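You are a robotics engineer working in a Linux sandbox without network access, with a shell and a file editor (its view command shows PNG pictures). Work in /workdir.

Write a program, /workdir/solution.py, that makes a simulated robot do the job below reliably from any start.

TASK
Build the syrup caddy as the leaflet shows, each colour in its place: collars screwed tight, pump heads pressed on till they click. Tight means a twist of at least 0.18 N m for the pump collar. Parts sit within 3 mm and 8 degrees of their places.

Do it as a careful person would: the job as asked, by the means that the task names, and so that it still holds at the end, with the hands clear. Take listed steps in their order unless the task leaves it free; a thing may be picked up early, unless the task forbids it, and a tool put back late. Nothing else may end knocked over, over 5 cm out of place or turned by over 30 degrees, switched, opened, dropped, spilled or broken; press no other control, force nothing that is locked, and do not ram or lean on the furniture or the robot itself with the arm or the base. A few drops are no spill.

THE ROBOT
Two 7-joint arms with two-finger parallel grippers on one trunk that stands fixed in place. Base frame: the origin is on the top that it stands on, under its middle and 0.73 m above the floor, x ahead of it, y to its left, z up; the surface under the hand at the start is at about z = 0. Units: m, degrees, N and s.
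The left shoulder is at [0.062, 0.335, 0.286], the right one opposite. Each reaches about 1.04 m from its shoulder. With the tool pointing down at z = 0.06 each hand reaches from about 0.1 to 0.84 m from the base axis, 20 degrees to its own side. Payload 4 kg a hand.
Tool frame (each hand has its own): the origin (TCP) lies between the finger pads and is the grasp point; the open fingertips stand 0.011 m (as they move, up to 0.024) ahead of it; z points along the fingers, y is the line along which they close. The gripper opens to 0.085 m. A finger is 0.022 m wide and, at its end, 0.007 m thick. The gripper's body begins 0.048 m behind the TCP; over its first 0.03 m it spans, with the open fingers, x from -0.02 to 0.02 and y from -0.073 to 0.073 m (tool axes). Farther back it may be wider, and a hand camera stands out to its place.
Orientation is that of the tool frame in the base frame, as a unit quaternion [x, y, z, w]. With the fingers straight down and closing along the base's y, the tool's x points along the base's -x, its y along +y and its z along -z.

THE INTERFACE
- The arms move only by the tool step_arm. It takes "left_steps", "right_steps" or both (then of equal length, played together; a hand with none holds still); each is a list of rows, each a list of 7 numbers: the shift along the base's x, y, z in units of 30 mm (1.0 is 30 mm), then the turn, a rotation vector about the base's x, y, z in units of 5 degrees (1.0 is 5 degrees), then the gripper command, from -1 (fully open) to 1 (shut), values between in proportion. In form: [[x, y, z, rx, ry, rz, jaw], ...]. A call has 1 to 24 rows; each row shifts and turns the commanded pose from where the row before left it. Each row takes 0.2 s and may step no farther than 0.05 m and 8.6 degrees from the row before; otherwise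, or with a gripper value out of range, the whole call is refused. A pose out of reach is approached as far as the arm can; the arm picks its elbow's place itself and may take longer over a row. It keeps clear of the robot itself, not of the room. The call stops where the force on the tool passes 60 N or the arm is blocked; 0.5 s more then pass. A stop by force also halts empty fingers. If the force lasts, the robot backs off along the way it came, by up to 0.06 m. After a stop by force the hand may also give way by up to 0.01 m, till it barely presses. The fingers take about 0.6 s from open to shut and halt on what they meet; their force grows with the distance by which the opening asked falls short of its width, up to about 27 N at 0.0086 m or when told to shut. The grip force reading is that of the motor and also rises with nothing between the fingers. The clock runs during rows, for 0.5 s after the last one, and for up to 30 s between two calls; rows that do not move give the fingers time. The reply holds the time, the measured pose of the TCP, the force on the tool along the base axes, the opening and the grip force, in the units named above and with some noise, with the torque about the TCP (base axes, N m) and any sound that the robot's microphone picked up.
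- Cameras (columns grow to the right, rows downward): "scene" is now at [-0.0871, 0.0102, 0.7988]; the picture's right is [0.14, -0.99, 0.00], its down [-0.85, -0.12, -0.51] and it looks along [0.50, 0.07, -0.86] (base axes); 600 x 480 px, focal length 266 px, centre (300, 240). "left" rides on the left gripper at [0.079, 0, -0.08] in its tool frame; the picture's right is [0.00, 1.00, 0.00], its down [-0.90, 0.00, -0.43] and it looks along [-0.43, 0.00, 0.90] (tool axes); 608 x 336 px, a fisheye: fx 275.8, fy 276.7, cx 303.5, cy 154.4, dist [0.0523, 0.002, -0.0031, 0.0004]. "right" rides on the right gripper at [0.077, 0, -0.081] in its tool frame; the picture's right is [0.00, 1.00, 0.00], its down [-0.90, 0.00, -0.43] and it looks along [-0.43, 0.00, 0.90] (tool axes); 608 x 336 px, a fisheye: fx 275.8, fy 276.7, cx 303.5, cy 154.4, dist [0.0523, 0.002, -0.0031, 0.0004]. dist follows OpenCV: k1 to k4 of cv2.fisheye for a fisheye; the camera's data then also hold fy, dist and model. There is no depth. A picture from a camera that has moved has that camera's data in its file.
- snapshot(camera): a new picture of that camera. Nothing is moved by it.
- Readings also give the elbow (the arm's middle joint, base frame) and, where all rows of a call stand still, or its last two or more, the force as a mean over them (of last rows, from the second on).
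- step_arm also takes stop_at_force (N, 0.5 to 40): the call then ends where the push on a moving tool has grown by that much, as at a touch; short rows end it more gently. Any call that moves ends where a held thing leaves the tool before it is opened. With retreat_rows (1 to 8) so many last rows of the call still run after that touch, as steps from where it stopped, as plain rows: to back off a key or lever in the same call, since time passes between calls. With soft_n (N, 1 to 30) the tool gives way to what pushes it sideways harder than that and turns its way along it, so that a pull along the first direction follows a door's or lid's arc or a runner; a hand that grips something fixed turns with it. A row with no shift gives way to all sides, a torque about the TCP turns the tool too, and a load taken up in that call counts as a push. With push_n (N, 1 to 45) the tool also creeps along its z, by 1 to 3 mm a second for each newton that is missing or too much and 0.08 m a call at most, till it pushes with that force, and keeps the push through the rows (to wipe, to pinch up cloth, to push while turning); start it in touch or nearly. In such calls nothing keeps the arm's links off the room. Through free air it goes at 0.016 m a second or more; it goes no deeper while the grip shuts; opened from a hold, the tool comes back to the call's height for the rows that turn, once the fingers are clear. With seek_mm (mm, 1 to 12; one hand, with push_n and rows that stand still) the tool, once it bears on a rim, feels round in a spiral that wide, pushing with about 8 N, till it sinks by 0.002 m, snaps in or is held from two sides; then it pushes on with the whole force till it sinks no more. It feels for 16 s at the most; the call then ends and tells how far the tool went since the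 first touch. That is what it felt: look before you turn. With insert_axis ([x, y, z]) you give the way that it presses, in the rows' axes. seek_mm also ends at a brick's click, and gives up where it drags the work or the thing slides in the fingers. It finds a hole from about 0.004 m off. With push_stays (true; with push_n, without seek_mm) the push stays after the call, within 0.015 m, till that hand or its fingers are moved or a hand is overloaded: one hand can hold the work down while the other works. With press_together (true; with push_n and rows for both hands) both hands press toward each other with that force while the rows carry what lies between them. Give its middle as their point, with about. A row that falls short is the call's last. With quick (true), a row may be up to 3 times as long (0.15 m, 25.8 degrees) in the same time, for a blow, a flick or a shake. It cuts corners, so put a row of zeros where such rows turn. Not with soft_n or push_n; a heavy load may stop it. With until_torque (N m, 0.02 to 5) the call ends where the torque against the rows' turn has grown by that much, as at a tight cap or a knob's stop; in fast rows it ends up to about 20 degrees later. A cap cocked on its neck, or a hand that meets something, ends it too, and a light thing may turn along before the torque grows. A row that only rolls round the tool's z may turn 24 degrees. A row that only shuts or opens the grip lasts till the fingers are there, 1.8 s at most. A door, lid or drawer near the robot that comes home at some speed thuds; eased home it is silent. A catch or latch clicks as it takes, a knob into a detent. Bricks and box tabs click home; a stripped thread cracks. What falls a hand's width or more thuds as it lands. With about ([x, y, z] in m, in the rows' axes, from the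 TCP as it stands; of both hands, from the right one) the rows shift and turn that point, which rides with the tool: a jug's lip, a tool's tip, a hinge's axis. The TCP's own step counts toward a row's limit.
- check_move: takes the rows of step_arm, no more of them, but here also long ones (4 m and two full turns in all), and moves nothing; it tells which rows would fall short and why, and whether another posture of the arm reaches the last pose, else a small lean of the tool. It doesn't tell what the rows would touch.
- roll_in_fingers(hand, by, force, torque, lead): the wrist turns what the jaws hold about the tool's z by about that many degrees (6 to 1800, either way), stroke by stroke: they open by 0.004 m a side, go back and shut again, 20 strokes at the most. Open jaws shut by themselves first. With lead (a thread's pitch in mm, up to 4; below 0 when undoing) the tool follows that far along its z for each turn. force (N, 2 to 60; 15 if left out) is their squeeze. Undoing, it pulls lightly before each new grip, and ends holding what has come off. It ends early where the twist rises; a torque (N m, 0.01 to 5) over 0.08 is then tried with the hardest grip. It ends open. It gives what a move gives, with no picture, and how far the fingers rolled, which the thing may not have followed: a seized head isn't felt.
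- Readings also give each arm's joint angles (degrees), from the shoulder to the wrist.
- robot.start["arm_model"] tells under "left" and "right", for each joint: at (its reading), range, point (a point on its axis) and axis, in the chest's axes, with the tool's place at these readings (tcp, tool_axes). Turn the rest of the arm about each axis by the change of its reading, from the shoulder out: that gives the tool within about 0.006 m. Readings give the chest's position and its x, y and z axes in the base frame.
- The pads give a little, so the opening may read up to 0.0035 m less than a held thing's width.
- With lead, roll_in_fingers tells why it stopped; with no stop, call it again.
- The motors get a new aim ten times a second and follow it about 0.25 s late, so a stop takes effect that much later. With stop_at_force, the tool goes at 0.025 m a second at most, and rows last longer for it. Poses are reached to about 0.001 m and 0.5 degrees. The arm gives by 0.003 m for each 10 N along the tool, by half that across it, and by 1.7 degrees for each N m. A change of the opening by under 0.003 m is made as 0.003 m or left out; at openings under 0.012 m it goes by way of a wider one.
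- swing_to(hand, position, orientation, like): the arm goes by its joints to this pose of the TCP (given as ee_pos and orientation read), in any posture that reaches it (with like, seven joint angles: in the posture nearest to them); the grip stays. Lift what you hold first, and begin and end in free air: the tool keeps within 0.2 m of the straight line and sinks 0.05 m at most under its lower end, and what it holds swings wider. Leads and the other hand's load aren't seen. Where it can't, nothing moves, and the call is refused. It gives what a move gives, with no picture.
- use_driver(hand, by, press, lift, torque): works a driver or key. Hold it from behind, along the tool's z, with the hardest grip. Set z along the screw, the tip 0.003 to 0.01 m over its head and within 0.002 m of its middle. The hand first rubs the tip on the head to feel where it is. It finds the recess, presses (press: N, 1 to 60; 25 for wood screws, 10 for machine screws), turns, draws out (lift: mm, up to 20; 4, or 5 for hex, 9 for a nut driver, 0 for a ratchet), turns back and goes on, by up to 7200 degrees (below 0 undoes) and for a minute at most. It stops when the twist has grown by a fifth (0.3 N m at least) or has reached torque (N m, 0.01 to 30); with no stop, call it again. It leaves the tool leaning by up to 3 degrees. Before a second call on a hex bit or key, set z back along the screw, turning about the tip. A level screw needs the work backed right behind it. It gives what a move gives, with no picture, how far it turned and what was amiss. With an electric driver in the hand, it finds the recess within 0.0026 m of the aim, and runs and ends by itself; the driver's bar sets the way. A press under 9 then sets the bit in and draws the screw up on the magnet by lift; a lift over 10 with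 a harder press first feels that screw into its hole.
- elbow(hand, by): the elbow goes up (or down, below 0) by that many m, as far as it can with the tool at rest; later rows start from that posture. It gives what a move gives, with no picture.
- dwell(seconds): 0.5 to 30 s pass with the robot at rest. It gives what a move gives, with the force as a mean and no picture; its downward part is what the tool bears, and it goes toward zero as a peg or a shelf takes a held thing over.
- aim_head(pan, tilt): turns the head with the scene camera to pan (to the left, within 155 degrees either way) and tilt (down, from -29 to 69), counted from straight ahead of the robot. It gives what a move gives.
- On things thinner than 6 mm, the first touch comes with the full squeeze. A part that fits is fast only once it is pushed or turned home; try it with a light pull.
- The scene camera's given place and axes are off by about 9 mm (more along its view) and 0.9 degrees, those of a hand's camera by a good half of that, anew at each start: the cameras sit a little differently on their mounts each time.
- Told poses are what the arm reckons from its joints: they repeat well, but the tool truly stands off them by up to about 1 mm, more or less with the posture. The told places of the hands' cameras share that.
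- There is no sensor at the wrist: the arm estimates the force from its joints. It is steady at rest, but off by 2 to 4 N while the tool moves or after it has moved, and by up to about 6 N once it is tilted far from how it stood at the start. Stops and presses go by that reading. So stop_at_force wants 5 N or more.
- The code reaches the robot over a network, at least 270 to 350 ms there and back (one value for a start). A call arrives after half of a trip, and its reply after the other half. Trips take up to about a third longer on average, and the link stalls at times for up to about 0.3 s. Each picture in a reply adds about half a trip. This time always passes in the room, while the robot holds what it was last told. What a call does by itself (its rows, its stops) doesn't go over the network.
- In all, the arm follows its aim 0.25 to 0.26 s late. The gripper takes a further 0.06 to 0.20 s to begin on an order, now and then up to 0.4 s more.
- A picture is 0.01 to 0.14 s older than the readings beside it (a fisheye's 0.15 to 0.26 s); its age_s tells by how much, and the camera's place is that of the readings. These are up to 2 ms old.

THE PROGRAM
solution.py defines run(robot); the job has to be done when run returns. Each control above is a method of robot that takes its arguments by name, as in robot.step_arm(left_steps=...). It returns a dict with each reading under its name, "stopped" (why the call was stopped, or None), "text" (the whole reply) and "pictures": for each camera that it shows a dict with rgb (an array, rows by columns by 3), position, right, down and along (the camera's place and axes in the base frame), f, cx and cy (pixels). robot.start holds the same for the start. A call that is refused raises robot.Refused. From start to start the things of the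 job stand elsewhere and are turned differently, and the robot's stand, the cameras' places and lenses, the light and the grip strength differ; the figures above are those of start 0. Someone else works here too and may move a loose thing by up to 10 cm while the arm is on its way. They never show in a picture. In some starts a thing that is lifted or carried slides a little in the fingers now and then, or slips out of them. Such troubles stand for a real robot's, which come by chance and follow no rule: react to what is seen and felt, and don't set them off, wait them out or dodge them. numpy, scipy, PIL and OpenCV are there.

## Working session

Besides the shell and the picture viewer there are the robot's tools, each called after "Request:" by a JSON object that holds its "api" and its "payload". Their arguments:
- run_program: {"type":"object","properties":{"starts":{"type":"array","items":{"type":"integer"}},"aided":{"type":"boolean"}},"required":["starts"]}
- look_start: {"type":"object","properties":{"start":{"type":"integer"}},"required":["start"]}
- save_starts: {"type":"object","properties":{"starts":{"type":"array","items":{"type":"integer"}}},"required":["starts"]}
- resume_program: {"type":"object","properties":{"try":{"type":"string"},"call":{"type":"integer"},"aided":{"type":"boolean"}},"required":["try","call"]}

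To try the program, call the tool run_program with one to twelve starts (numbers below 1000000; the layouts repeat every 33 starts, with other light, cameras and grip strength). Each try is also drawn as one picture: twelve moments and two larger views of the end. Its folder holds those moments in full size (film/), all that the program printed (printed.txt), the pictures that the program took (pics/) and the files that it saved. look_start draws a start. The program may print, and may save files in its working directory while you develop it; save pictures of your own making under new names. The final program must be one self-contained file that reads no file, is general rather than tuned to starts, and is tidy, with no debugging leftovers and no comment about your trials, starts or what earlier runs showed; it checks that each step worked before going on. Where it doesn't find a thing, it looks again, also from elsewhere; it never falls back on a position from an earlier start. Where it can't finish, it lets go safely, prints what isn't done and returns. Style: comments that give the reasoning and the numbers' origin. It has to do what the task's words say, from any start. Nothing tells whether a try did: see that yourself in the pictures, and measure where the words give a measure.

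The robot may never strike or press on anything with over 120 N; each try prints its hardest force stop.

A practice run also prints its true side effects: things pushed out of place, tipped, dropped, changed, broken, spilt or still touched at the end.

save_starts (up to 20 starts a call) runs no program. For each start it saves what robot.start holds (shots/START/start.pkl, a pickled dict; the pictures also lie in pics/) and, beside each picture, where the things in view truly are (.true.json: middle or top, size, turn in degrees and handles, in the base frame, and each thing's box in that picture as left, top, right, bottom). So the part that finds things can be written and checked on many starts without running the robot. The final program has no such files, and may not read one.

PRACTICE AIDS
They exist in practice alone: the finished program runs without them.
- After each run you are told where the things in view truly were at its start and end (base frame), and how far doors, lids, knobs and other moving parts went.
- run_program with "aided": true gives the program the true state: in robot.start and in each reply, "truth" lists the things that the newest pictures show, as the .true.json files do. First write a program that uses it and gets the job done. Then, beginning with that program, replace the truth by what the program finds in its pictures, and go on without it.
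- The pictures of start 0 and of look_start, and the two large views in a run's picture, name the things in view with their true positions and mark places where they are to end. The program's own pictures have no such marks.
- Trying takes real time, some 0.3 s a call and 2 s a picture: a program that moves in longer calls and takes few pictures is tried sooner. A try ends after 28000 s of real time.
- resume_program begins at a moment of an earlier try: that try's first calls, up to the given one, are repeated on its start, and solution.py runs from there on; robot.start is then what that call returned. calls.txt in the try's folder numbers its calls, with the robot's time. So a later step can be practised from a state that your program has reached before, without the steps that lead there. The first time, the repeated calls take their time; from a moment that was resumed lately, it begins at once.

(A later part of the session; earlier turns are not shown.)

```bash
cd /workdir; cat src/p3_fit.py src/p5_arm.py
```

```text
# --------------------------------------------------------------------------------- fitting outlines

def ramp(value, zero, one):
    return np.minimum(np.maximum((value - zero) / (one - zero), 0), 1)


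def likeness(colour, rgb):
    """How well white-balanced pixels match a colour, from 0 to 1.

    Shade hardly changes the logarithms of red over green and of green over blue. Measured as (red, yellow):
    lime (-0.55, 1.0), mango (0.45, 1.2), ginger (1.1, 0.2), cloth (0.2, 0.9), boards (0.2, 0.35), top (0.2, 0.15).
    Highlights draw each of them toward (0, 0).
    """
    logs = np.log(rgb + 0.03)
    red, yellow = logs[..., 0] - logs[..., 1], logs[..., 1] - logs[..., 2]
    light = np.maximum(rgb[..., 0], rgb[..., 1])
    if colour == 'lime':
        return ramp(red, -0.08, -0.25) * ramp(yellow, 0.0, 0.2)
    if colour == 'mango':
        shaded = ramp(red - 0.12 * yellow, 0.17, 0.27) * ramp(yellow, 0.45, 0.7) * ramp(yellow - red, 0.0, 0.2)
        shining = ramp(light, 1.15, 1.35) * ramp(red, 0.15, 0.25) * ramp(yellow - 0.4 * red, 0.0, 0.08)
        return np.maximum(shaded, shining)
    if colour == 'ginger':
        return ramp(red - 0.8 * yellow, 0.17, 0.35) * ramp(red, 0.22, 0.4)
    if colour == 'cloth':
        return ramp(yellow, 0.5, 0.7) * ramp(red - 0.12 * yellow, 0.22, 0.14) * ramp(red, -0.05, 0.05)
    if colour == 'board':
        return ramp(yellow - 0.5 * red, 0.12, 0.2) * ramp(yellow, 0.75, 0.6) * ramp(red, 0.03, 0.1)
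    grey = ramp(red + yellow, 0.26, 0.12) * ramp(red - yellow, -0.4, -0.2)
    if colour == 'black':
        return ramp(light, 0.5, 0.33) * ramp(red + yellow, 0.45, 0.25) * ramp(red - yellow, -0.6, -0.3)
    if colour == 'white':
        return grey * ramp(light, 0.5, 0.62) * ramp(red + yellow, -0.2, -0.1)
    return grey


class Screens:
    """The boxes round some things' prisms, to tell what they hide."""

    def __init__(self, things, grow=0.0):
        boxes = [(thing.pose @ shift(*prism.middle), prism.half + grow) for thing in things for prism in thing.shape]
        self.poses = np.array([pose for pose, _ in boxes]).reshape(-1, 4, 4)
        self.halves = np.array([half for _, half in boxes]).reshape(-1, 3)

    def hide(self, points, eye):
        if not len(points):
            return np.zeros(0, bool)
        # Only the boxes that reach into the cone from the eye to the points need testing.
        to_boxes, ahead = self.poses[:, :3, 3] - eye, unit(points.mean(0) - eye)
        widths = np.degrees(np.pi / 2 * norm(self.halves) / norm(to_boxes))
        near = angle_between(to_boxes, ahead) < widths + angle_between(points - eye, ahead).max()
        axes, halves = self.poses[near, :3, :3].transpose(2, 0, 1), self.halves[near].T[..., None]
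        start, way = -np.sum(axes * to_boxes[near], -1, keepdims=True), axes @ (points - eye).T + 1e-12
        a, b = (-halves - start) / way, (halves - start) / way
        enter, leave = np.minimum(a, b).max(0), np.maximum(a, b).min(0)
        return ((enter < leave) & (enter < 1) & (leave > 0)).any(0)


def outline(thing, pose, eye, spacing):
    """Points on the thing's edges as seen from the eye, `spacing` radians apart.

    Returns the points, their outward normals and whether each lies on the outer outline.
    """
    ahead = unit(carry(pose, thing.middle) - eye)
    right = unit(cross(ahead, np.eye(3)[np.argmin(np.abs(ahead))]))
    axes = np.array([right, cross(ahead, right), ahead]).T
    rims = [rim for rim, way in RIMS.get(thing.kind, ()) if pose[:3, :3] @ way @ unit(eye - carry(pose, rim.middle)) > 0.2]
    points, normals, hulls = [], [], []
    for prism in thing.shape + rims:
        corners = (carry(pose, prism.corners) - eye) @ axes
        flat = 1000 * corners[:, :2] / corners[:, 2:].clip(0.01)
        ring = corners[cv2.convexHull(flat.astype(np.float32), returnPoints=False)[:, 0]]
        after = np.concatenate([ring[1:], ring[:1]])
        hulls.append(unit(cross(after, ring)))
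        run = np.append(0, np.cumsum(norm(unit(after) - unit(ring))))
        at = np.interp(np.arange(spacing / 2, run[-1], spacing), run, np.arange(len(run)))
        edge, part = at.astype(int), (at % 1)[:, None]
        points.append(ring[edge] * (1 - part) + after[edge] * part)
        normals.append(hulls[-1][edge])
    counts = [len(some) for some in points]
    on_rim = np.repeat(np.arange(len(points)) >= len(thing.shape), counts)
    on_label = on_rim & np.repeat([prism.half[2] > 0 for prism in thing.shape + rims], counts)
    points, normals = np.concatenate(points), np.concatenate(normals)
    beside = unit(points) + 0.005 * normals
    outer = np.all([(sides @ beside.T).max(0) > 0 for sides in hulls[:len(thing.shape)]], 0)
    points = points @ axes.T + eye
    keep = outer != on_rim
    if thing.kind == 'caddy':
        # Walls and mouths are darker than the faces that look up, so all normals are to point from dark to light.
        owner, height = np.repeat(np.arange(len(counts)), counts), carry(inverse(pose), points)[:, 2]
        tops = np.array([prism.corners[-1, 2] for prism in thing.shape + rims])
        keep, on_label = on_rim | ((owner > 0) & (height < tops[owner] - MM)), owner == len(thing.shape)
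        outer[:] = False
    if thing.kind in ('caddy', 'pump'):     # only these hide some of their own inner edges
        keep[keep & ~outer] = ~Screens([thing.placed(pose)], -0.8 * MM).hide(points[keep & ~outer], eye)
    normals[on_label] *= -1                 # the colour ends at a label just as at the outline
    return points[keep], normals[keep] @ axes.T, (outer | on_label)[keep]


def find_edges(colour, view, points, normals, outer, span):
    """Along each normal, within `span` pixels: how many pixels off the edge is, how distinct, and whether in view."""
    step = 1.0 if span > 3 else 0.5
    offsets = np.arange(-span - 3, span + 3.01, step)
    pixels = view.project(points)
    across = view.project(points + normals * (norm(points - view.eye) / view.focal[0])[:, None]) - pixels
    rgb = view.colours(pixels[:, None] + offsets[:, None] * across[:, None])

    def at(values, by):
        return values[:, int((3 + by) / step):][:, :int(2 * span / step) + 1]

    match = likeness('grey' if colour == 'white' else colour, rgb)      # white is grey in the shade
    inside, outside = (at(match, -1.5) + at(match, -3)) / 2, (at(match, 2) + at(match, 3)) / 2
    change = at(rgb, 1) - at(rgb, -1)
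    contrast = norm(change) / (norm(at(rgb, 0)) + 0.1)
    if colour in COLOURS:
        # Faces seen at a grazing angle are washed out, so an edge counts a little even without the colour inside it.
        strength = (0.3 + 0.7 * inside) * (1 - outside) * (contrast + 0.2 * (span > 3) * (at(match, -1) - at(match, 1)).clip(0))
    elif colour == 'black':
        strength = (0.8 * inside + 0.2) * contrast * (change.sum(-1) > 0)
    else:
        strength = (inside + 0.05) * np.sqrt(contrast) * (0.65 - 0.3 * outside)
    strength = np.where(outer[:, None], strength, contrast * (0.3 + 0.7 * np.maximum(inside, outside)))
    if colour == 'metal':
        strength = (0.3 + 0.7 * outside) * contrast * (change.sum(-1) > 0)
    offsets = at(offsets[None], 0)[0]
    best = offsets[np.argmax(strength * np.exp(-0.5 * (offsets / span) ** 2), 1)]
    near = np.abs(offsets - best[:, None]) <= 1.01
    peak = (strength * near).max(1)
    weights = near * (strength - 0.6 * peak[:, None]).clip(0) + 1e-9
    seen = view.read(view.clear, pixels - 2 * across) & view.read(view.clear, pixels + 2 * across)
    return weights @ offsets / weights.sum(1), ramp(peak, 0.05, 0.22), seen > 0


def fit(thing, pose, views, screens, slack, spans=(8, 8, 5, 3, 2, 2), frame=None):
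    """Moves a pose till the thing's outline lies on the edges in the pictures.

    `slack` holds how far it is likely to be off: three shifts in mm and three turns in degrees, along the
    axes of `frame` (the base's if left out). Returns the pose and the share of the outline that was found.
    """
    axes = np.eye(3) if frame is None else frame[:3, :3]
    scale = np.r_[np.multiply(slack[:3], MM), np.radians(slack[3:])]
    pose, so_far, share = pose.copy(), np.zeros(6), 0.0
    for span in spans:
        centre, rows, unseen = carry(pose, thing.middle), [], 0
        for view in views:
            spacing = np.clip(thing.reach / norm(centre - view.eye) / 14, 0.006, 0.02) * (2 if span > 3 else 1)
            points, normals, outer = outline(thing, pose, view.eye, spacing)
            offsets, distinct, seen = find_edges(thing.colour, view, points, normals, outer, span)
            seen &= ~screens.hide(points, view.eye) & (outer | (span <= 5) | (thing.kind == 'caddy'))
            slope = np.c_[normals @ axes, cross(points - centre, normals) @ axes] * scale
            rows.append(np.c_[slope * (view.focal[0] / norm(points - view.eye))[:, None], offsets, distinct][seen])
            unseen += np.sum(~seen)
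        rows = np.concatenate(rows or [np.zeros((0, 8))])
        if len(rows) < 8:
            return pose, 0.0
        slopes, offsets, distinct = rows[:, :6], rows[:, 6], rows[:, 7]
        step = np.zeros(6)
        for noise in (span, span / 2, span / 4):
            # Neighbouring points err alike, so each counts as a fifth of a measurement.
            weights = distinct / (1 + ((offsets - slopes @ step) / noise) ** 2) ** 2 / noise ** 2 / 5
            step = np.linalg.solve((slopes.T * weights) @ slopes + np.eye(6), (slopes.T * weights) @ offsets - so_far)
        so_far += step
        found = distinct / (1 + (offsets - slopes @ step) ** 2)
        share = found.sum() / (len(rows) + 0.15 * unseen)
        if thing.kind == 'caddy':
            # Its long edges still match after a push along them, so the short ones have to match too.
            short = (unit(slopes[:, :3] / scale[:3]) @ pose[:3, 0]) ** 2
            share = min(share, found @ short / short.sum())
        spin = Rotation.from_rotvec(axes @ (step * scale)[3:]).as_matrix()
        pose[:3, :3], pose[:3, 3] = spin @ pose[:3, :3], spin @ (pose[:3, 3] - centre) + centre + axes @ (step * scale)[:3]
    return pose, share


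def search(thing, pose, view, screens, slack, frame=None, tries=16):
    """As fit, for one close picture. Edges lie near each other there, so it also tries from starts round the best so far."""
    axes = np.eye(3) if frame is None else frame[:3, :3]
    best = fit(thing, pose, [view], screens, slack, (12, 8, 5, 5, 3, 2), frame)
    for k, figures in enumerate(np.random.default_rng(0).normal(size=(tries, 6)) * slack):
        start, figures = (pose, figures) if k < tries / 2 else (best[0], figures / 3)
        centre, spin = carry(start, thing.middle), axes @ figures[3:]
        start = shift(*centre + axes @ figures[:3] * MM) @ turn(unit(spin), norm(spin)) @ shift(*-centre) @ start
        best = max(best, fit(thing, start, [view], screens, slack, (12, 8, 5, 5, 3, 2)[2 * (k >= tries / 2):], frame), key=lambda found: found[1])
    return best


# ---------------------------------------------------------------------------------------- the arms

class Chain:
    """An arm's kinematics, in radians. Its joints turn about z and y by turns when it points straight up."""

    def __init__(self, model, chest):
        self.at = np.radians(model['at'])
        self.limits = np.radians(model['range']).T
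        self.points, self.axes = carry(chest, np.array(model['point'])), unit(np.array(model['axis']) @ chest[:3, :3].T)
        tool = shift(*model['tcp'])
        tool[:3, :3] = Rotation.from_matrix(np.transpose(model['tool_axes'])).as_matrix()
        self.tool = chest @ tool
        (self.raised,), (points,), (axes,) = self.forward(np.zeros((1, 7)))
        self.shoulder, self.signs = points[1], np.rint(axes.sum(1))
        self.lengths = np.diff(np.r_[points[1::2, 2], self.raised[2, 3]])      # upper arm, forearm, wrist to TCP

    def forward(self, joints):
        """For rows of joint angles: the tool's poses, and a point on each joint's axis with that axis."""
        pose, points, axes = np.tile(np.eye(4), (len(joints), 1, 1)), [], []
        for point, axis, angles in zip(self.points, self.axes, (joints - self.at).T):
            points.append(pose[:, :3, :3] @ point + pose[:, :3, 3])
            axes.append(pose[:, :3, :3] @ axis)
            pose[:, :3, :3] = pose[:, :3, :3] @ Rotation.from_rotvec(angles[:, None] * axis).as_matrix()
            pose[:, :3, 3] = points[-1] - pose[:, :3, :3] @ point
        return pose @ self.tool, np.stack(points, 1), np.stack(axes, 1)

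    def solve(self, tools):
        """Joint angles for tool poses, with the elbow on top, and by how many degrees they stay within their range."""
        upper, fore, hand = self.lengths
        x, y, z = (tools[:, :3, 3] - hand * tools[:, :3, 2] - self.shoulder).T
        bend = np.arccos(np.clip((x * x + y * y + z * z - upper ** 2 - fore ** 2) / (2 * upper * fore), -1, 1))
        pan, lift = np.arctan2(y, x), np.arctan2(np.hypot(x, y), z) - np.arctan2(fore * np.sin(bend), upper + fore * np.cos(bend))
        forearm = Rotation.from_euler('ZY', np.c_[pan, lift + bend]).as_matrix()
        wrist = np.swapaxes(forearm, 1, 2) @ tools[:, :3, :3] @ self.raised[:3, :3].T
        way = np.where(wrist[:, 0, 2] < -0.4 * np.abs(wrist[:, 1, 2]), -1, 1)   # keeps the forearm's roll small
        joints = self.signs * np.c_[pan, lift, 0 * pan, bend, np.arctan2(way * wrist[:, 1, 2], way * wrist[:, 0, 2]),
                                    way * np.arccos(wrist[:, 2, 2].clip(-1, 1)), np.arctan2(way * wrist[:, 2, 1], -way * wrist[:, 2, 0])]
        for _ in range(4):      # the links' small sideways offsets are left to Newton's method
            reached, points, axes = self.forward(joints)
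            error = np.c_[tools[:, :3, 3] - reached[:, :3, 3],
                          cross(reached[:, :3, :3].swapaxes(1, 2), tools[:, :3, :3].swapaxes(1, 2)).sum(1) / 2]
            rates = np.concatenate([cross(axes, reached[:, None, :3, 3] - points), axes], 2)
            rates[:, 2] = 0
            joints = joints + (rates @ np.linalg.solve(rates.swapaxes(1, 2) @ rates + 1e-5 * np.eye(6), error[..., None]))[..., 0]
        # The robot shifts its elbow when a joint nears an end; a straight wrist or elbow makes it swing too.
        room = np.c_[joints - self.limits[0], self.limits[1] - joints, np.abs(joints[:, [3, 5]]) - 0.15].min(1)
        return joints, np.where(norm(error) < MM, np.degrees(room), -90)

    def balls(self, joints):
        """The tool's poses, and balls that fill the arm from the middle of the upper arm to the hand."""
        tools, points, _ = self.forward(joints)
        knots = [points[:, 2], points[:, 3], points[:, 5], tools[:, :3, 3] - 0.18 * tools[:, :3, 2]]
        centres = np.concatenate([np.linspace(a, b, count, axis=1) for a, b, count in zip(knots, knots[1:], (4, 8, 4))], 1)
        return tools, np.concatenate([centres, np.full((*centres.shape[:2], 1), 0.05)], 2)


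def carry_balls(poses, balls):
    return np.concatenate([carry(poses, balls[..., :3]), np.broadcast_to(balls[..., 3:], (len(poses), balls.shape[-2], 1))], 2)


def rod(start, end, width):
    """An obstacle in the shape of a round bar; the width is in mm."""
    return Thing('robot', pose=shift(*start) @ inverse(resting(end - start)),
                 shape=[Prism(-width / 2, norm(end - start) / MM + width / 2, width)])


class Arm:
    """One arm with its hand and camera, and the calls that move it."""

    def __init__(self, name, robot, readings, world):
        self.name, self.robot, self.readings, self.world = name, robot, readings, world
        chest = shift(*readings['chest position'])
        chest[:3, :3] = np.transpose(readings['chest axes'])
        self.chain = Chain(readings['arm_model'][name], chest)
        self.side = np.sign(self.chain.shoulder[1])
        self.park = tool_pose(0.35, 0.31 * self.side, 0.66, 180, -35)      # so high that the other arm can work under it
        self.parked = self.outline(self.chain.solve(self.park[None])[0][0])
        self.camera = Camera()
        self.other = None
        self.jaw = -1.0
        self.held = self.grasp = self.width = None      # the part in the hand, the tool's pose in its frame, its width
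        self.mishaps = 0                                # how often something went wrong with this grasp

    @property
    def tool(self):
        pose = shift(*self.readings[f'{self.name}_ee_pos'])
        pose[:3, :3] = Rotation.from_quat(self.readings[f'{self.name}_orientation']).as_matrix()
        return pose

    @property
    def joints(self):
        return np.radians(self.readings[f'{self.name}_joint angles'])

    @property
    def opening(self):
        return self.readings[f'{self.name}_grip_width']

    def outline(self, joints):
        """The arm and hand in a posture, as obstacles for the other arm."""
        (tool,), (points,), _ = self.chain.forward(joints[None])
        hand = Thing('robot', pose=tool, shape=[Prism(-90, 24, 44, 150), Prism(-180, -75, 160, 100, x=20)])
        knots = [points[1], points[3], points[5], tool[:3, 3] - 0.18 * tool[:3, 2]]
        return [rod(a, b, 105) for a, b in zip(knots, knots[1:])] + [hand]

    def load(self):
        """Balls in the tool's frame that stand for the hand and for what it holds."""
        balls = hand_balls(self.opening)
        if self.held is None:
            return balls
        corners = carry(inverse(self.grasp), self.held.corners[::3])
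        return np.r_[balls, np.c_[corners, np.full(len(corners), 2 * MM)]]

    def call(self, control, **arguments):
        """Runs a control and keeps its readings. Raises if the part in the hand got lost meanwhile."""
        try:
            reply = getattr(self.robot, control)(**arguments)
        except self.robot.Refused as refusal:
            raise Trouble(f'{control} was refused: {refusal}') from None
        self.readings.update(reply)
        if self.held is not None:
            part = self.held
            part.pose = self.tool @ inverse(self.grasp)
            if self.opening < 0.15 * self.width or 'left the' in (reply['stopped'] or ''):
                self.held, part.sure, part.since = None, False, len(self.world.views)
                raise Trouble(f'the {part} slipped out of the fingers')
            if self.opening < self.width - 5 * MM:
                self.width = self.opening
                raise Trouble(f'the {part} slid to a narrower place in the fingers')
        return reply

    def rows(self, target, step):
        start = self.tool
        move = target[:3, 3] - start[:3, 3]
        spin = Rotation.from_matrix(target[:3, :3] @ start[:3, :3].T).as_rotvec(degrees=True)
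        count = int(max(norm(move) / step, norm(spin) / 6)) + 1
        return [np.r_[move / count / 0.03, spin / count / 5, self.jaw].tolist()] * count

    def line(self, target, step=0.04, **options):
        """Moves the tool in a straight line, `step` a row. Returns the last reply."""
        rows = self.rows(target, step)
        for first in range(0, len(rows), 24):
            reply = self.call('step_arm', **{f'{self.name}_steps': rows[first:first + 24]}, **options)
            if reply['stopped']:
                break
        return reply

    def go(self, target, within=0.5 * MM, **options):
        """A straight move that has to arrive. Rows count from the last aim, so a second try takes out what is left."""
        for _ in range(3):
            if norm(target[:3, 3] - self.tool[:3, 3]) < within and np.abs(target - self.tool).max() < max(0.006, 5 * within):
                return
            stopped = self.line(target, **options)['stopped']
            if stopped:
                raise Trouble(f'the {self.name} hand was stopped: {stopped}')
        if norm(target[:3, 3] - self.tool[:3, 3]) > within + 2 * MM:
            raise Trouble(f"the {self.name} hand doesn't get to its place")

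    def grip(self, opening):
        self.jaw = float(np.clip(1 - 2 * opening / 0.085, -1, 1))
        self.call('step_arm', **{f'{self.name}_steps': [[0, 0, 0, 0, 0, 0, self.jaw]]})

    def make_ready(self, opening):
        """Sets the fingers for the next grasp. Before they narrow, they are lifted from whatever they let go."""
        if opening < self.opening - 2 * MM:
            self.rise()
        self.grip(opening)

    def feel_in(self, force, spiral):
        """Feels in a spiral so many mm wide for the hole that the held part has missed, and pushes it in."""
        return self.call('step_arm', **{f'{self.name}_steps': [[0, 0, 0, 0, 0, 0, self.jaw]] * 2},
                         push_n=force, seek_mm=spiral, insert_axis=[0, 0, -1])

    def swing(self, joints):
        (tool,), _, _ = self.chain.forward(joints[None])
        stopped = self.call('swing_to', hand=self.name, position=tool[:3, 3].tolist(), like=np.degrees(joints).tolist(),
                            orientation=Rotation.from_matrix(tool[:3, :3]).as_quat().tolist())['stopped']
        if stopped:
            raise Trouble(f'the {self.name} arm was stopped: {stopped}')

    def sweep(self, start, end, obstacles):
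        """How far the arm and its load keep from everything along a swing; nothing where the tool would sag."""
        joints = np.linspace(start, end, int(np.degrees(np.abs(end - start).max()) / 3) + 3)
        tools, links = self.chain.balls(joints)
        sag = min(tools[0, 2, 3], tools[-1, 2, 3]) - tools[:, 2, 3].min()
        gaps = self.world.clearance(np.concatenate([links, carry_balls(tools, self.load())], 1), obstacles)
        return gaps if sag < 0.04 else gaps - 1

    def travel(self, target):
        """Swings the tool to a pose in free air, by way of another posture if the direct way is barred.

        The way keeps 20 mm from everything, or at least nearly as far as its two ends are.
        """
        (end,), (room,) = self.chain.solve(target[None])
        if room < 0:
            raise Trouble(f"the {self.name} arm can't reach there")
        if np.degrees(np.abs(end - self.joints).max()) < 1:
            return
        obstacles = [thing for thing in self.world.things if thing is not self.held] + self.other.outline(self.other.joints)
        random, refusals = np.random.default_rng(0), 0
        for spread in np.r_[0, np.linspace(0.1, 0.8, 200)]:
            start = self.joints
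            via = (start + end) / 2 + spread * random.normal(size=7) * (1, 0.7, 0, 0.7, 0.3, 0.5, 1)
            legs = [end] if spread == 0 else [via.clip(self.chain.limits[0] + 0.1, self.chain.limits[1] - 0.1), end]
            gaps = np.concatenate([self.sweep(a, b, obstacles) for a, b in zip([start] + legs, legs)])
            if gaps.min() > max(-0.5, min(0.02, gaps[0] - 2 * MM, gaps[-1] - 2 * MM)):
                try:
                    for joints in legs:
                        self.swing(joints)
                    return
                except Trouble as trouble:
                    refusals += 1
                    if 'refused' not in str(trouble) or refusals > 4:
                        raise
        raise Trouble(f'no free way for the {self.name} arm')

    def raised(self, tools, balls=None):
        """The tool's poses lifted till the hand and its load pass over all that stands on the top."""
        balls = carry_balls(tools.reshape(-1, 4, 4), self.load() if balls is None else balls)
        lift = (self.world.skyline(self.held) - (balls[..., 2] - balls[..., 3]).min(1)).clip(0)
        return moved(tools, np.outer(lift, UP).reshape(tools.shape[:-2] + (3,)))

    def rise(self):
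        self.go(self.raised(self.tool), within=10 * MM)

    def rest(self):
        if np.abs(self.tool - self.park).max() > 0.03:
            self.rise()
            self.travel(self.park)

    def look(self):
        """Takes a picture. A fisheye's picture is up to 0.26 s old, less than the pause that ends each move."""
        picture = self.robot.snapshot(camera=self.name)['pictures'][self.name]
        view = View(len(self.world.views), picture, self.camera, self.tool, self.opening)
        self.world.views.append(view)
        return view
```

```bash
cd /workdir; cat src/p2_view.py dev/hooks.py dev/off.py dev/world.py; cat dev/L
```

```text
# ---------------------------------------------------------------------------------------- pictures

class View:
    """One picture of a hand's fisheye camera."""

    def __init__(self, number, picture, camera, tool, opening):
        self.number, self.camera, self.tool, self.opening = number, camera, tool, opening
        self.rgb = picture['rgb']
        self.focal = np.array([picture['f'], picture['fy']], np.float32)
        self.middle = np.array([picture['cx'], picture['cy']], np.float32)
        self.series = np.r_[picture['dist'][::-1], 1.0].astype(np.float32)
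        self.told = shift(*picture['position'])
        self.told[:3, :3] = Rotation.from_matrix(np.c_[picture['right'], picture['down'], picture['along']]).as_matrix()
        self._clear, self._masks = None, {}

    @property
    def pose(self):
        return self.told @ self.camera.mount

    @property
    def eye(self):
        return self.pose[:3, 3]

    def project(self, points):
        pose = self.pose.astype(np.float32)
        x, y, z = pose[:3, :3].T @ (points.reshape(-1, 3).T.astype(np.float32) - pose[:3, 3:])
        aside = np.sqrt(x * x + y * y) + 1e-12
        angle = np.minimum(np.arctan2(aside, z), 1.6)
        scale = angle * np.polyval(self.series, angle * angle) / aside
        return (self.middle + self.focal * np.stack([x * scale, y * scale], -1)).reshape(*points.shape[:-1], 2)

    def rays(self, pixels):
        """Unit rays in the camera's own axes."""
        flat = (pixels - self.middle) / self.focal
        angle = bent = norm(flat) + 1e-12
        for _ in range(8):
            angle = bent / np.polyval(self.series, angle ** 2)
        return np.c_[flat * (np.sin(angle) / bent)[:, None], np.cos(angle)]

    @property
    def clear(self):
        """The pixels that show the room: inside the lens's circle and not behind the own fingers."""
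        if self._clear is None:
            rows, columns = self.rgb.shape[:2]
            self._clear = np.zeros((rows, columns), np.uint8)
            cv2.circle(self._clear, (columns // 2, rows // 2), 316, 1, -1)
            balls = hand_balls(self.opening)
            balls = balls[balls[:, 2] > -0.09]
            centres = carry(self.tool, balls[:, :3])
            sizes = 1.15 * self.focal[0] * (balls[:, 3] + MM) / norm(centres - self.eye)
            for pixel, size in zip(self.project(centres), sizes):
                cv2.circle(self._clear, tuple(np.rint(pixel).astype(int).tolist()), int(size + 1), 0, -1)
            self._clear[[0, 1, -2, -1]] = self._clear[:, [0, 1, -2, -1]] = 0
        return self._clear

    def cover(self, thing):
        """Takes a held thing's pixels out of those that show the room."""
        for prism in thing.shape:
            rim = cv2.convexHull(np.rint(self.project(carry(thing.pose, prism.corners))).astype(np.int32))
            cv2.fillConvexPoly(self.clear, rim, 0)
            cv2.polylines(self.clear, [rim], True, 0, 3)

    def mask(self, colour):
        """How well each pixel matches a colour, in 255ths. Labels and highlights on the syrup colours are filled in."""
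        if colour not in self._masks:
            mask = (255 * likeness(colour, self.rgb / self.camera.white)).astype(np.uint8)
            if colour in COLOURS:
                rims, _ = cv2.findContours((mask > 127).astype(np.uint8), cv2.RETR_EXTERNAL, cv2.CHAIN_APPROX_SIMPLE)
                cv2.drawContours(mask, rims, -1, 255, -1)
            self._masks[colour] = mask
        return self._masks[colour]

    def read(self, image, pixels):
        """The nearest pixels of an image of this view; those outside it read its border."""
        x, y = np.rint(pixels[..., 0]).astype(int), np.rint(pixels[..., 1]).astype(int)
        return image[y.clip(0, image.shape[0] - 1), x.clip(0, image.shape[1] - 1)]

    def colours(self, pixels):
        """Interpolated colours at rows of pixels, scaled so that white paper is 1."""
        return cv2.remap(self.rgb, pixels.astype(np.float32), None, cv2.INTER_LINEAR) / self.camera.white


@dataclass
class Camera:
    mount: np.ndarray = field(default_factory=shift)    # its true pose in the frame of the told one
    white: np.ndarray = field(default_factory=lambda: np.full(3, 150, np.float32))


def calibrate(views):
    """Sets the camera's mount so that rays to the same spot meet, and returns those spots.

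    The told mount is off by up to 10 mm. Views that differ in yaw, pitch and place pin all six figures.
    """
    sift = cv2.SIFT_create(contrastThreshold=0.012, enable_precise_upscale=True)
    found = []
    for view in views:
        keys, marks = sift.detectAndCompute(cv2.cvtColor(view.rgb, cv2.COLOR_RGB2GRAY), view.clear)
        found.append((view.rays(np.array([key.pt for key in keys])), np.sqrt(marks / marks.sum(1, keepdims=True))))
    pairs = [(i, j, found[i][0][best.queryIdx], found[j][0][best.trainIdx])
             for i, j in itertools.combinations(range(len(views)), 2)
             for best, second in cv2.BFMatcher().knnMatch(found[i][1], found[j][1], k=2)
             if best.distance < 0.8 * second.distance]
    first, other, first_rays, other_rays = map(np.array, zip(*pairs))
    told = np.array([view.told for view in views])

    def mount(figures):
        pose = shift(*figures[:3])
        pose[:3, :3] = Rotation.from_rotvec(figures[3:]).as_matrix()
        return pose

    def meet(figures):
        """By how many pixels each pair of rays misses, where they come closest, and whether that is sound."""
        poses = told @ mount(figures)
        a = np.einsum('nij,nj->ni', poses[first, :3, :3], first_rays)
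        b = np.einsum('nij,nj->ni', poses[other, :3, :3], other_rays)
        base, across = poses[other, :3, 3] - poses[first, :3, 3], cross(a, b)
        sine = norm(across)
        ranges = np.array([np.sum(cross(base, ray) * across, 1) / sine ** 2 for ray in (b, a)])
        miss = np.sum(base * across, 1) / sine / np.hypot(*ranges) * views[0].focal[0]
        sound = (ranges.min(0) > 0.1) & (ranges.max(0) < 0.8) & (sine > 0.1)
        return miss, poses[first, :3, 3] + a * ranges[0][:, None], sound

    figures = np.zeros(6)
    for gate in (12, 4, 1.5):
        miss, spots, sound = meet(figures)
        good = sound & (np.abs(miss) < gate)
        figures = least_squares(lambda f: meet(f)[0][good], figures, loss='cauchy', f_scale=gate / 4, x_scale=MM).x
    if good.sum() < 300:
        raise Trouble('too few spots to calibrate the camera')
    views[0].camera.mount = mount(figures)
    for view in views:
        view._clear = None
    return spots[good]


# ---- development hooks (not part of the final program) ----
import builtins, pickle, time, traceback, sys, os
cv2.setNumThreads(1)
_log = open('log.txt', 'w'); _J = []; _truths = []; _truth = {}
def log(*a): builtins.print('%6.1f %5.0f' % (_J[0].arms[0].readings['time'] if _J else 0, time.process_time()), *a, file=_log, flush=True)
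def print(*a): log('PRINT', *a); builtins.print(*[str(x)[:90] for x in a])
def P(T): return '[%.1f %.1f %.1f|t%.1f y%.1f]' % (*(T[:3, 3] * 1000), tilt_of(T), yaw_of(T))
def _f(x):
    if isinstance(x, np.ndarray): return P(x) if x.shape == (4, 4) else str(np.round(x, 4)) if x.size < 8 else '<arr>'
    if isinstance(x, dict): return ' | '.join(l for l in x.get('text', '').split('\n') if not l.startswith(('left_', 'right_', 'time', 'chest', 'head pan')))[:330]
    if isinstance(x, Arm): return x.name
    if isinstance(x, Thing): return str(x)
    if isinstance(x, View): return 'v%d' % x.number
    if isinstance(x, Grasp): return 'G%s' % (x.style,)
    if isinstance(x, (tuple, list)): return '(' + ' '.join(_f(y) for y in x[:6]) + ')'
    if isinstance(x, float): return '%.4g' % x
    return str(x)
def _wrap(cls, name, after=None, enter=False):
    old = getattr(cls, name)
    def new(self, *a, **k):
        if enter: log('>', name, _f(a))
        try: r = old(self, *a, **k)
        except Trouble as e: log('!', name, _f(a), e); raise
        if not enter or after: log('=', name, _f(a), '->', _f(r), after(self, r, *a) if after else '')
        return r
    setattr(cls, name, new)
_NAMES = {'bottle': 'bottle', 'pump': 'syrup pump', 'collar': 'collar', 'head': 'pump head', 'plate': 'name plate', 'caddy': 'caddy'}
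def _err(t):
    c = [x for x in _truth.get('t') or [] if _NAMES[t.kind] in x['name'] and (t.kind not in ('bottle', 'plate') or t.colour in x['name'])]
    if t.pose is None: return 'none'
    if not c: return P(t.pose)
    m = carry(t.pose, np.array([.013, 0, .0115])) if t.kind == 'head' else t.centre
    x = min(c, key=lambda x: norm(m - x['centre']))
    return '%s ERR%s true t%s y%s' % (P(t.pose), ((m - x['centre']) * 1000).round(1), x['tilt'], x['yaw'])
_call = Arm.call; _n = [0]
def call(self, control, **k):
    try: return _call(self, control, **k)
    finally:
        r = self.readings; h = self.name; _n[0] += 1
        log('  ', _n[0], control, h[0], {a: (len(b) if 'steps' in a else b) for a, b in k.items() if a not in ('hand', 'position', 'orientation', 'like')}, P(self.tool), 'F', r[h + '_contact_force'], 'w', r[h + '_grip_width'],
            'q', np.round(r[h + '_joint angles']).astype(int).tolist(), r.get('stopped') or '', *[(a, r.pop(a)) for a in ('heard', 'fingers rolled', 'strokes') if a in r])
Arm.call = call
class _Spy:
    def __init__(s, r): s._r = r
    def __getattr__(s, a): return getattr(s._r, a)
    def snapshot(s, **k):
        r = s._r.snapshot(**k); _n[0] += 1; t = r.get('truth'); _truth['t'] = t['things'] if isinstance(t, dict) else t; _truths.append(_truth['t']); return r
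_fit = fit
def fit(thing, pose, views, *a, **k):
    r = _fit(thing, pose, views, *a, **k)
    if len(views) == 1 and not _quiet and sys._getframe(1).f_code.co_name in ('confirm', 'measure_held', 'measure_seat', 'check', 'tighten', 'review'): _note('fit', thing, views[0], pose, r, a[1:])
    return r
def _note(w, thing, v, pose, r, a): log('    ' + w, thing, _f(v), P(pose), '->', P(r[0]), 'share %.2f' % r[1]); _fits.append((v.number, thing.kind, thing.colour, pose, r[0], r[1], a))
_search = search; _quiet = []
def search(thing, pose, view, *a):
    _quiet.append(1); r = _search(thing, pose, view, *a); _quiet.pop()
    if len(a) < 4: _note('search', thing, view, pose, r, a[1:])
    return r
_fits = []
_wrap(Job, 'recognise', lambda s, r, t, *_: _err(t)); _wrap(Job, 'confirm', lambda s, r, t, v: _err(t))
_wrap(Job, 'measure_held', lambda s, r, a: _err(a.held) + ' inhand ' + P(inverse(a.grasp))); _wrap(Job, 'measure_seat', lambda s, r, p, v: 'caddy ' + _err(s.world.caddy))
_wrap(Job, 'lower', lambda s, r, a, p, *_: 'high %.1f' % ((a.held.pose - p)[2, 3] * 1000)); _wrap(Arm, 'feel_in', lambda s, r, *_: ''); _wrap(Planner, 'to_pick'); _wrap(Planner, 'to_go_on'); _wrap(Job, 'check', lambda s, r, p, v: _err(p))
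for _m in ('find', 'look_at', 'survey', 'build_in', 'set_down', 'hand_over', 'tighten', 'insert', 'press_head', 'get_rid', 'review', 'aim_spout'): _wrap(Job, _m, enter=True)
_init = Job.__init__
def init(self, robot): _init(self, robot); _J.append(self)
Job.__init__ = init
_cks = []
def _state(j):
    w = j.world
    T = [(t.kind, t.colour, t.pose, None if t.kind in SHAPES else [p.__dict__ for p in t.shape], t.seat, t.built, t.fast, t.sure, t.since, j.parts.index(t) if t in j.parts else -1) for t in w.things]
    return dict(call=_n[0], time=j.arms[0].readings['time'], things=T, walls=w.walls, order=w.order, n=len(w.views), jaws=[a.jaw for a in j.arms],
                readings={k: v for k, v in j.arms[0].readings.items() if k not in ('pictures', 'truth')})
_bi = Job.build_in
def build_in(self, part):
    if all(a.held is None for a in self.arms): _cks.append(_state(self)); log('CK', len(_cks) - 1, 'call', _n[0])
    return _bi(self, part)
Job.build_in = build_in
def restore(j, D, k):
    c = D['cks'][k]; w = j.world; w.things[:] = []; parts = {}
    for kind, colour, pose, shape, seat, built, fast, sure, since, i in c['things']:
        if shape:
            prisms = [Prism.__new__(Prism) for _ in shape]
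            for p, d in zip(prisms, shape): p.__dict__ = d
        t = Thing(kind, colour, pose, prisms if shape else None, seat, built, fast, sure, since); w.things.append(t)
        if i >= 0: parts[i] = t
        if kind in ('caddy', 'leaflet'): setattr(w, kind, t)
    j.parts = [parts[i] for i in sorted(parts)]; w.walls, w.order, w.floor, w.bumps = c['walls'], c['order'], D['floor'], D['bumps']
    j.arms[0].readings.update(c['readings']); _n[0] = c['call']
    for a, jaw, d in zip(j.arms, c['jaws'], (D['views'][0], D['views'][len(SURVEY)])): a.jaw, a.camera.mount, a.camera.white = jaw, d['mount'], d['white']
    for i, d in enumerate(D['views'][:c['n']]):
        v = View.__new__(View); v.__dict__.update({k: d[k] for k in ('rgb', 'tool', 'opening', 'focal', 'middle', 'series', 'told')}, number=i, _clear=None, _masks={})
        v.camera = j.arms[not np.array_equal(d['mount'], j.arms[0].camera.mount)].camera; w.views.append(v); _truths.append(D['truths'][i])
RESUME = None
def dump():
    w = _J[0].world
    V = [dict(rgb=v.rgb, tool=v.tool, opening=v.opening, focal=v.focal, middle=v.middle, series=v.series, told=v.told, mount=v.camera.mount, white=v.camera.white) for v in w.views]
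    pickle.dump(dict(views=V, fits=_fits, truths=_truths, things=[(t.kind, t.colour, t.pose) for t in w.things], walls=w.walls, floor=w.floor, bumps=w.bumps, cks=_cks), open('dump.pkl', 'wb'))
_run = run
def run(robot):
    spy = _Spy(robot)
    if RESUME:
        D = pickle.load(open('/workdir/runs/%s/dump.pkl' % RESUME[0], 'rb')); spy.start = D['cks'][RESUME[1]]['readings']
        Job.learn_room = lambda j: restore(j, D, RESUME[1])
    try: _run(spy)
    except Exception: log(traceback.format_exc()); builtins.print('CRASH', traceback.format_exc()[-300:])
    finally: log('end'); dump()
"""offline harness"""
import sys,glob,pickle,time,os
src=''.join(open(f).read() for f in sorted(glob.glob('/workdir/src/p*.py')))
open('/workdir/tmp/all%d.tmp'%os.getpid(),'w').write(src); os.replace('/workdir/tmp/all%d.tmp'%os.getpid(),'/workdir/tmp/all.py')
sys.path.insert(0,'/workdir/tmp'); sys.path.insert(0,'/workdir/dev')
sys.dont_write_bytecode=True
from all import *
import all as M
from viz import sheet
ALLT=pickle.load(open('/workdir/tmp/allt.pkl','rb'))
RUNS={int(d.split('start')[1]):d for d in sorted(glob.glob('/workdir/runs/00[89]_start*')+glob.glob('/workdir/runs/01[01]_start*')) if os.path.exists(d+'/shots.pkl')}
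def qpose(p,q):
    T=shift(*p); T[:3,:3]=Rotation.from_quat(q).as_matrix(); return T
def views_of(n,cache=True):
    S=pickle.load(open(RUNS[n]+'/shots.pkl','rb')); cams={h:Camera() for h in('left','right')}
    V=[View(i,s,cams[s['cam']],qpose(s['read'][s['cam']+'_ee_pos'],s['read'][s['cam']+'_orientation']),s['read'][s['cam']+'_grip_width']) for i,s in enumerate(S)]
    f=f'/workdir/tmp/c{n}.pkl'
    if cache and os.path.exists(f): C=pickle.load(open(f,'rb'))
    else:
        C={}
        for h in cams: sp=calibrate([v for v in V if v.camera is cams[h]]); C[h]=(cams[h].mount,sp)
        pickle.dump(C,open(f,'wb'))
    for h in cams: cams[h].mount=C[h][0]
    return V,np.concatenate([C[h][1] for h in cams])
def bright(im,g=.7): return (255*(im/255.)**g).astype(np.uint8)
def draw(v,things,im=None,k=1,W=None,col=(0,255,255)):
    if im is None: im=cv2.resize(bright(v.rgb),None,fx=k,fy=k,interpolation=cv2.INTER_CUBIC)
    for t in things:
        if (t.centre-v.eye)@v.pose[:3,2]<0.03: continue
        p,_,_=outline(t,t.pose,v.eye,0.008)
        if W is not None: p=p[~W.screens(t).hide(p,v.eye)]
        for x,y in (v.project(p)+.5)*k-.5: cv2.circle(im,(int(round(x)),int(round(y))),0,col,-1)
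    return im
def crop(v,t,W=None,k=3,r=45,things=None):
    im=draw(v,things or [t],k=k,W=W); x,y=np.rint(v.project(t.centre)*k).astype(int); R=r*k
    im=cv2.copyMakeBorder(im,R,R,R,R,0); x=np.clip(x,0,608*k); y=np.clip(y,0,336*k); return np.ascontiguousarray(im[y:y+2*R,x:x+2*R])
NAMES={'bottle':'bottle','pump':'syrup pump','collar':'collar','head':'pump head','plate':'name plate','caddy':'caddy'}
def tcentre(t): return carry(t.pose,np.array([.013,0,.0115])) if t.kind=='head' else t.centre
def err(t,L):
    c=[x for x in L if NAMES[t.kind] in x['name'] and (t.kind not in('bottle','plate') or t.colour in x['name'])]
    x=min(c,key=lambda x:norm(tcentre(t)-x['centre'])); e=(tcentre(t)-x['centre'])*1000
    dy=0
    if x['tilt']<3 and t.kind in('bottle','head','plate','caddy'):
        per={'bottle':90,'plate':180}.get(t.kind,360); dy=(yaw_of(t.pose)-x['yaw']+(90 if t.kind=='head' else 0)+per/2)%per-per/2
    return e,dy,tilt_of(t.pose),x['tilt']
def load(run):
    D=pickle.load(open(f'/workdir/runs/{run}/dump.pkl','rb')); V=[]; cams={}
    for i,d in enumerate(D['views']):
        v=View.__new__(View); v.number=i; v.tool=d['tool']; v.opening=d['opening']; v.rgb=d['rgb']; v.focal=d['focal']; v.middle=d['middle']; v.series=d['series']; v.told=d['told']
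        v.camera=cams.setdefault(d['mount'].tobytes(),Camera(d['mount'],d['white'])); v._clear=None; v._masks={}; V.append(v)
    D['V']=V; return D
def showfits(D,nums,k=2,box=None,kinds=None):
    ims=[]
    for n in nums:
        v=D['V'][n]; im=cv2.resize(bright(v.rgb),None,fx=k,fy=k,interpolation=cv2.INTER_CUBIC); best={}
        for f in D['fits']:
            if f[0]==n and (kinds is None or f[1] in kinds) and f[5]>=best.get(f[1:3],(0,)*6)[5]: best[f[1:3]]=f
        for f in best.values(): draw(v,[Thing(f[1],f[2],f[4])],im,k,col=(255,0,255) if f[1]=='caddy' else (0,255,255))
        if box: im=im[box[1]*k:box[3]*k,box[0]*k:box[2]*k]
        im=np.ascontiguousarray(im); cv2.putText(im,str(n),(4,16),0,.6,(255,255,0),2); ims.append(im)
    return ims
def save(name,ims,cols=2):
    h=max(i.shape[0] for i in ims); w=max(i.shape[1] for i in ims); rows=-(-len(ims)//cols); S=np.zeros((rows*h,cols*w,3),np.uint8)
    for j,i in enumerate(ims): S[j//cols*h:][:i.shape[0],j%cols*w:][:,:i.shape[1]]=i
    cv2.imwrite('/workdir/tmp/'+name+'.png',S[...,::-1])
"""rebuild the world of a run's survey offline"""
from off import *
import contextlib
class _R:
    class Refused(Exception): pass
def job_of(run,learn=True):
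    D=load(run); n=int(run.split('start')[1]); r=_R(); r.start=pickle.load(open('/workdir/shots/%d/start.pkl'%(n%33),'rb'))
    j=Job(r); w=j.world; w.views=D['V'][:18]; D['T']={x['name']+str(i):x for i,x in enumerate(ALLT[n%33])} if n%33 in ALLT else None
    if learn:
        f=f'/workdir/tmp/sp_{run}.pkl'
        if os.path.exists(f): sp=pickle.load(open(f,'rb'))
        else:
            sp=[]
            for vs in (w.views[:9],w.views[9:18]):
                keep=vs[0].camera.mount; vs[0].camera.mount=Camera().mount; sp.append(calibrate(vs))
            sp=(np.concatenate(sp),[w.views[0].camera.mount,w.views[9].camera.mount]); pickle.dump(sp,open(f,'wb'))
        w.views[0].camera.mount,w.views[9].camera.mount=sp[1]
        j.survey=lambda arm:arm.name; j.find_missing=lambda:None
        old=M.calibrate; M.calibrate=lambda name:sp[0] if name=='left' else np.zeros((0,3))
        try: j.learn_room()
        finally: M.calibrate=old
    return j,D
#!/bin/sh
# L run from to [grep -v pattern]
awk -v a=$2 -v b=$3 '$1>=a && $1<=b' /workdir/runs/$1/log.txt | grep -Ev "${4:-ZZZ}" | sed -E "s/\{'(left|right)_steps': /{/; s/'stop_at_force'/sf/; s/ q \[[^]]*\]//; s/stopped in row ([0-9]+) \((left|right) hand\): the force on the tool changed by as much as asked.*/TOUCH\1/; s/^ *([0-9]+)\.[0-9] +[0-9]+ +/\1 /; s/step_arm/st/; s/swing_to/sw/; s/ \{\}//" | cut -c1-${W:-200}
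```

```bash
cd /workdir; cat dev/sub.py; grep -n "settled" src/*.py; cat src/p0_geometry.py | sed -n 1,40p; tail -n1 runs/015_start*/log.txt | grep end
```

```text
def sub(f,*pairs):
    s=open('/workdir/src/'+f).read()
    for a,b in zip(pairs[::2],pairs[1::2]):
        assert a in s,(f,a); s=s.replace(a,b)
    open('/workdir/src/'+f,'w').write(s)
def between(f,a,b,new):
    s=open('/workdir/src/'+f).read(); i=s.index(a); j=s.index(b,i+1) if b else len(s)
    open('/workdir/src/'+f,'w').write(s[:i]+new+s[j:])
src/p4_world.py:30:def settled(part, pose):
src/p4_world.py:274:        level = settled(part, pose)
"""Builds the syrup caddy in the leaflet's order: bottles, pumps, collars, heads, name plates.

The hand cameras survey the top and are calibrated on those same pictures. Each part is found by
fitting its outline to several pictures. One planner moves every part: it tries grasps with both arms
against a model of the room, and sets a part down or hands it over where no single grasp will do.
Lengths are in metres and angles in degrees unless a name or a comment says otherwise.
"""
import functools
import itertools
from dataclasses import dataclass, field

import cv2
import numpy as np
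from scipy import ndimage
from scipy.optimize import least_squares
from scipy.spatial.transform import Rotation

MM = 0.001
UP = np.array([0.0, 0.0, 1.0])


class Trouble(Exception):
    """A step didn't work; the caller looks again and tries anew."""


class NoWay(Trouble):
    """No grasp gets a part to its place as things stand."""


# ---------------------------------------------------------------------------------------- geometry

def shift(x=0.0, y=0.0, z=0.0):
    pose = np.eye(4)
    pose[:3, 3] = x, y, z
    return pose


def turn(axis, degrees):
    """The pose that turns about 'x', 'y', 'z' or a unit vector."""
    axis = np.eye(3)['xyz'.index(axis)] if isinstance(axis, str) else np.asarray(axis)
1335.2   178 end
1404.0   119 end
1333.0   104 end
3664.3  1057 end
3294.6   942 end
1597.4   159 end
3559.7   660 end
1497.9   152 end
1409.1   113 end
1294.8   113 end
1303.4   117 end
1280.6   109 end
```

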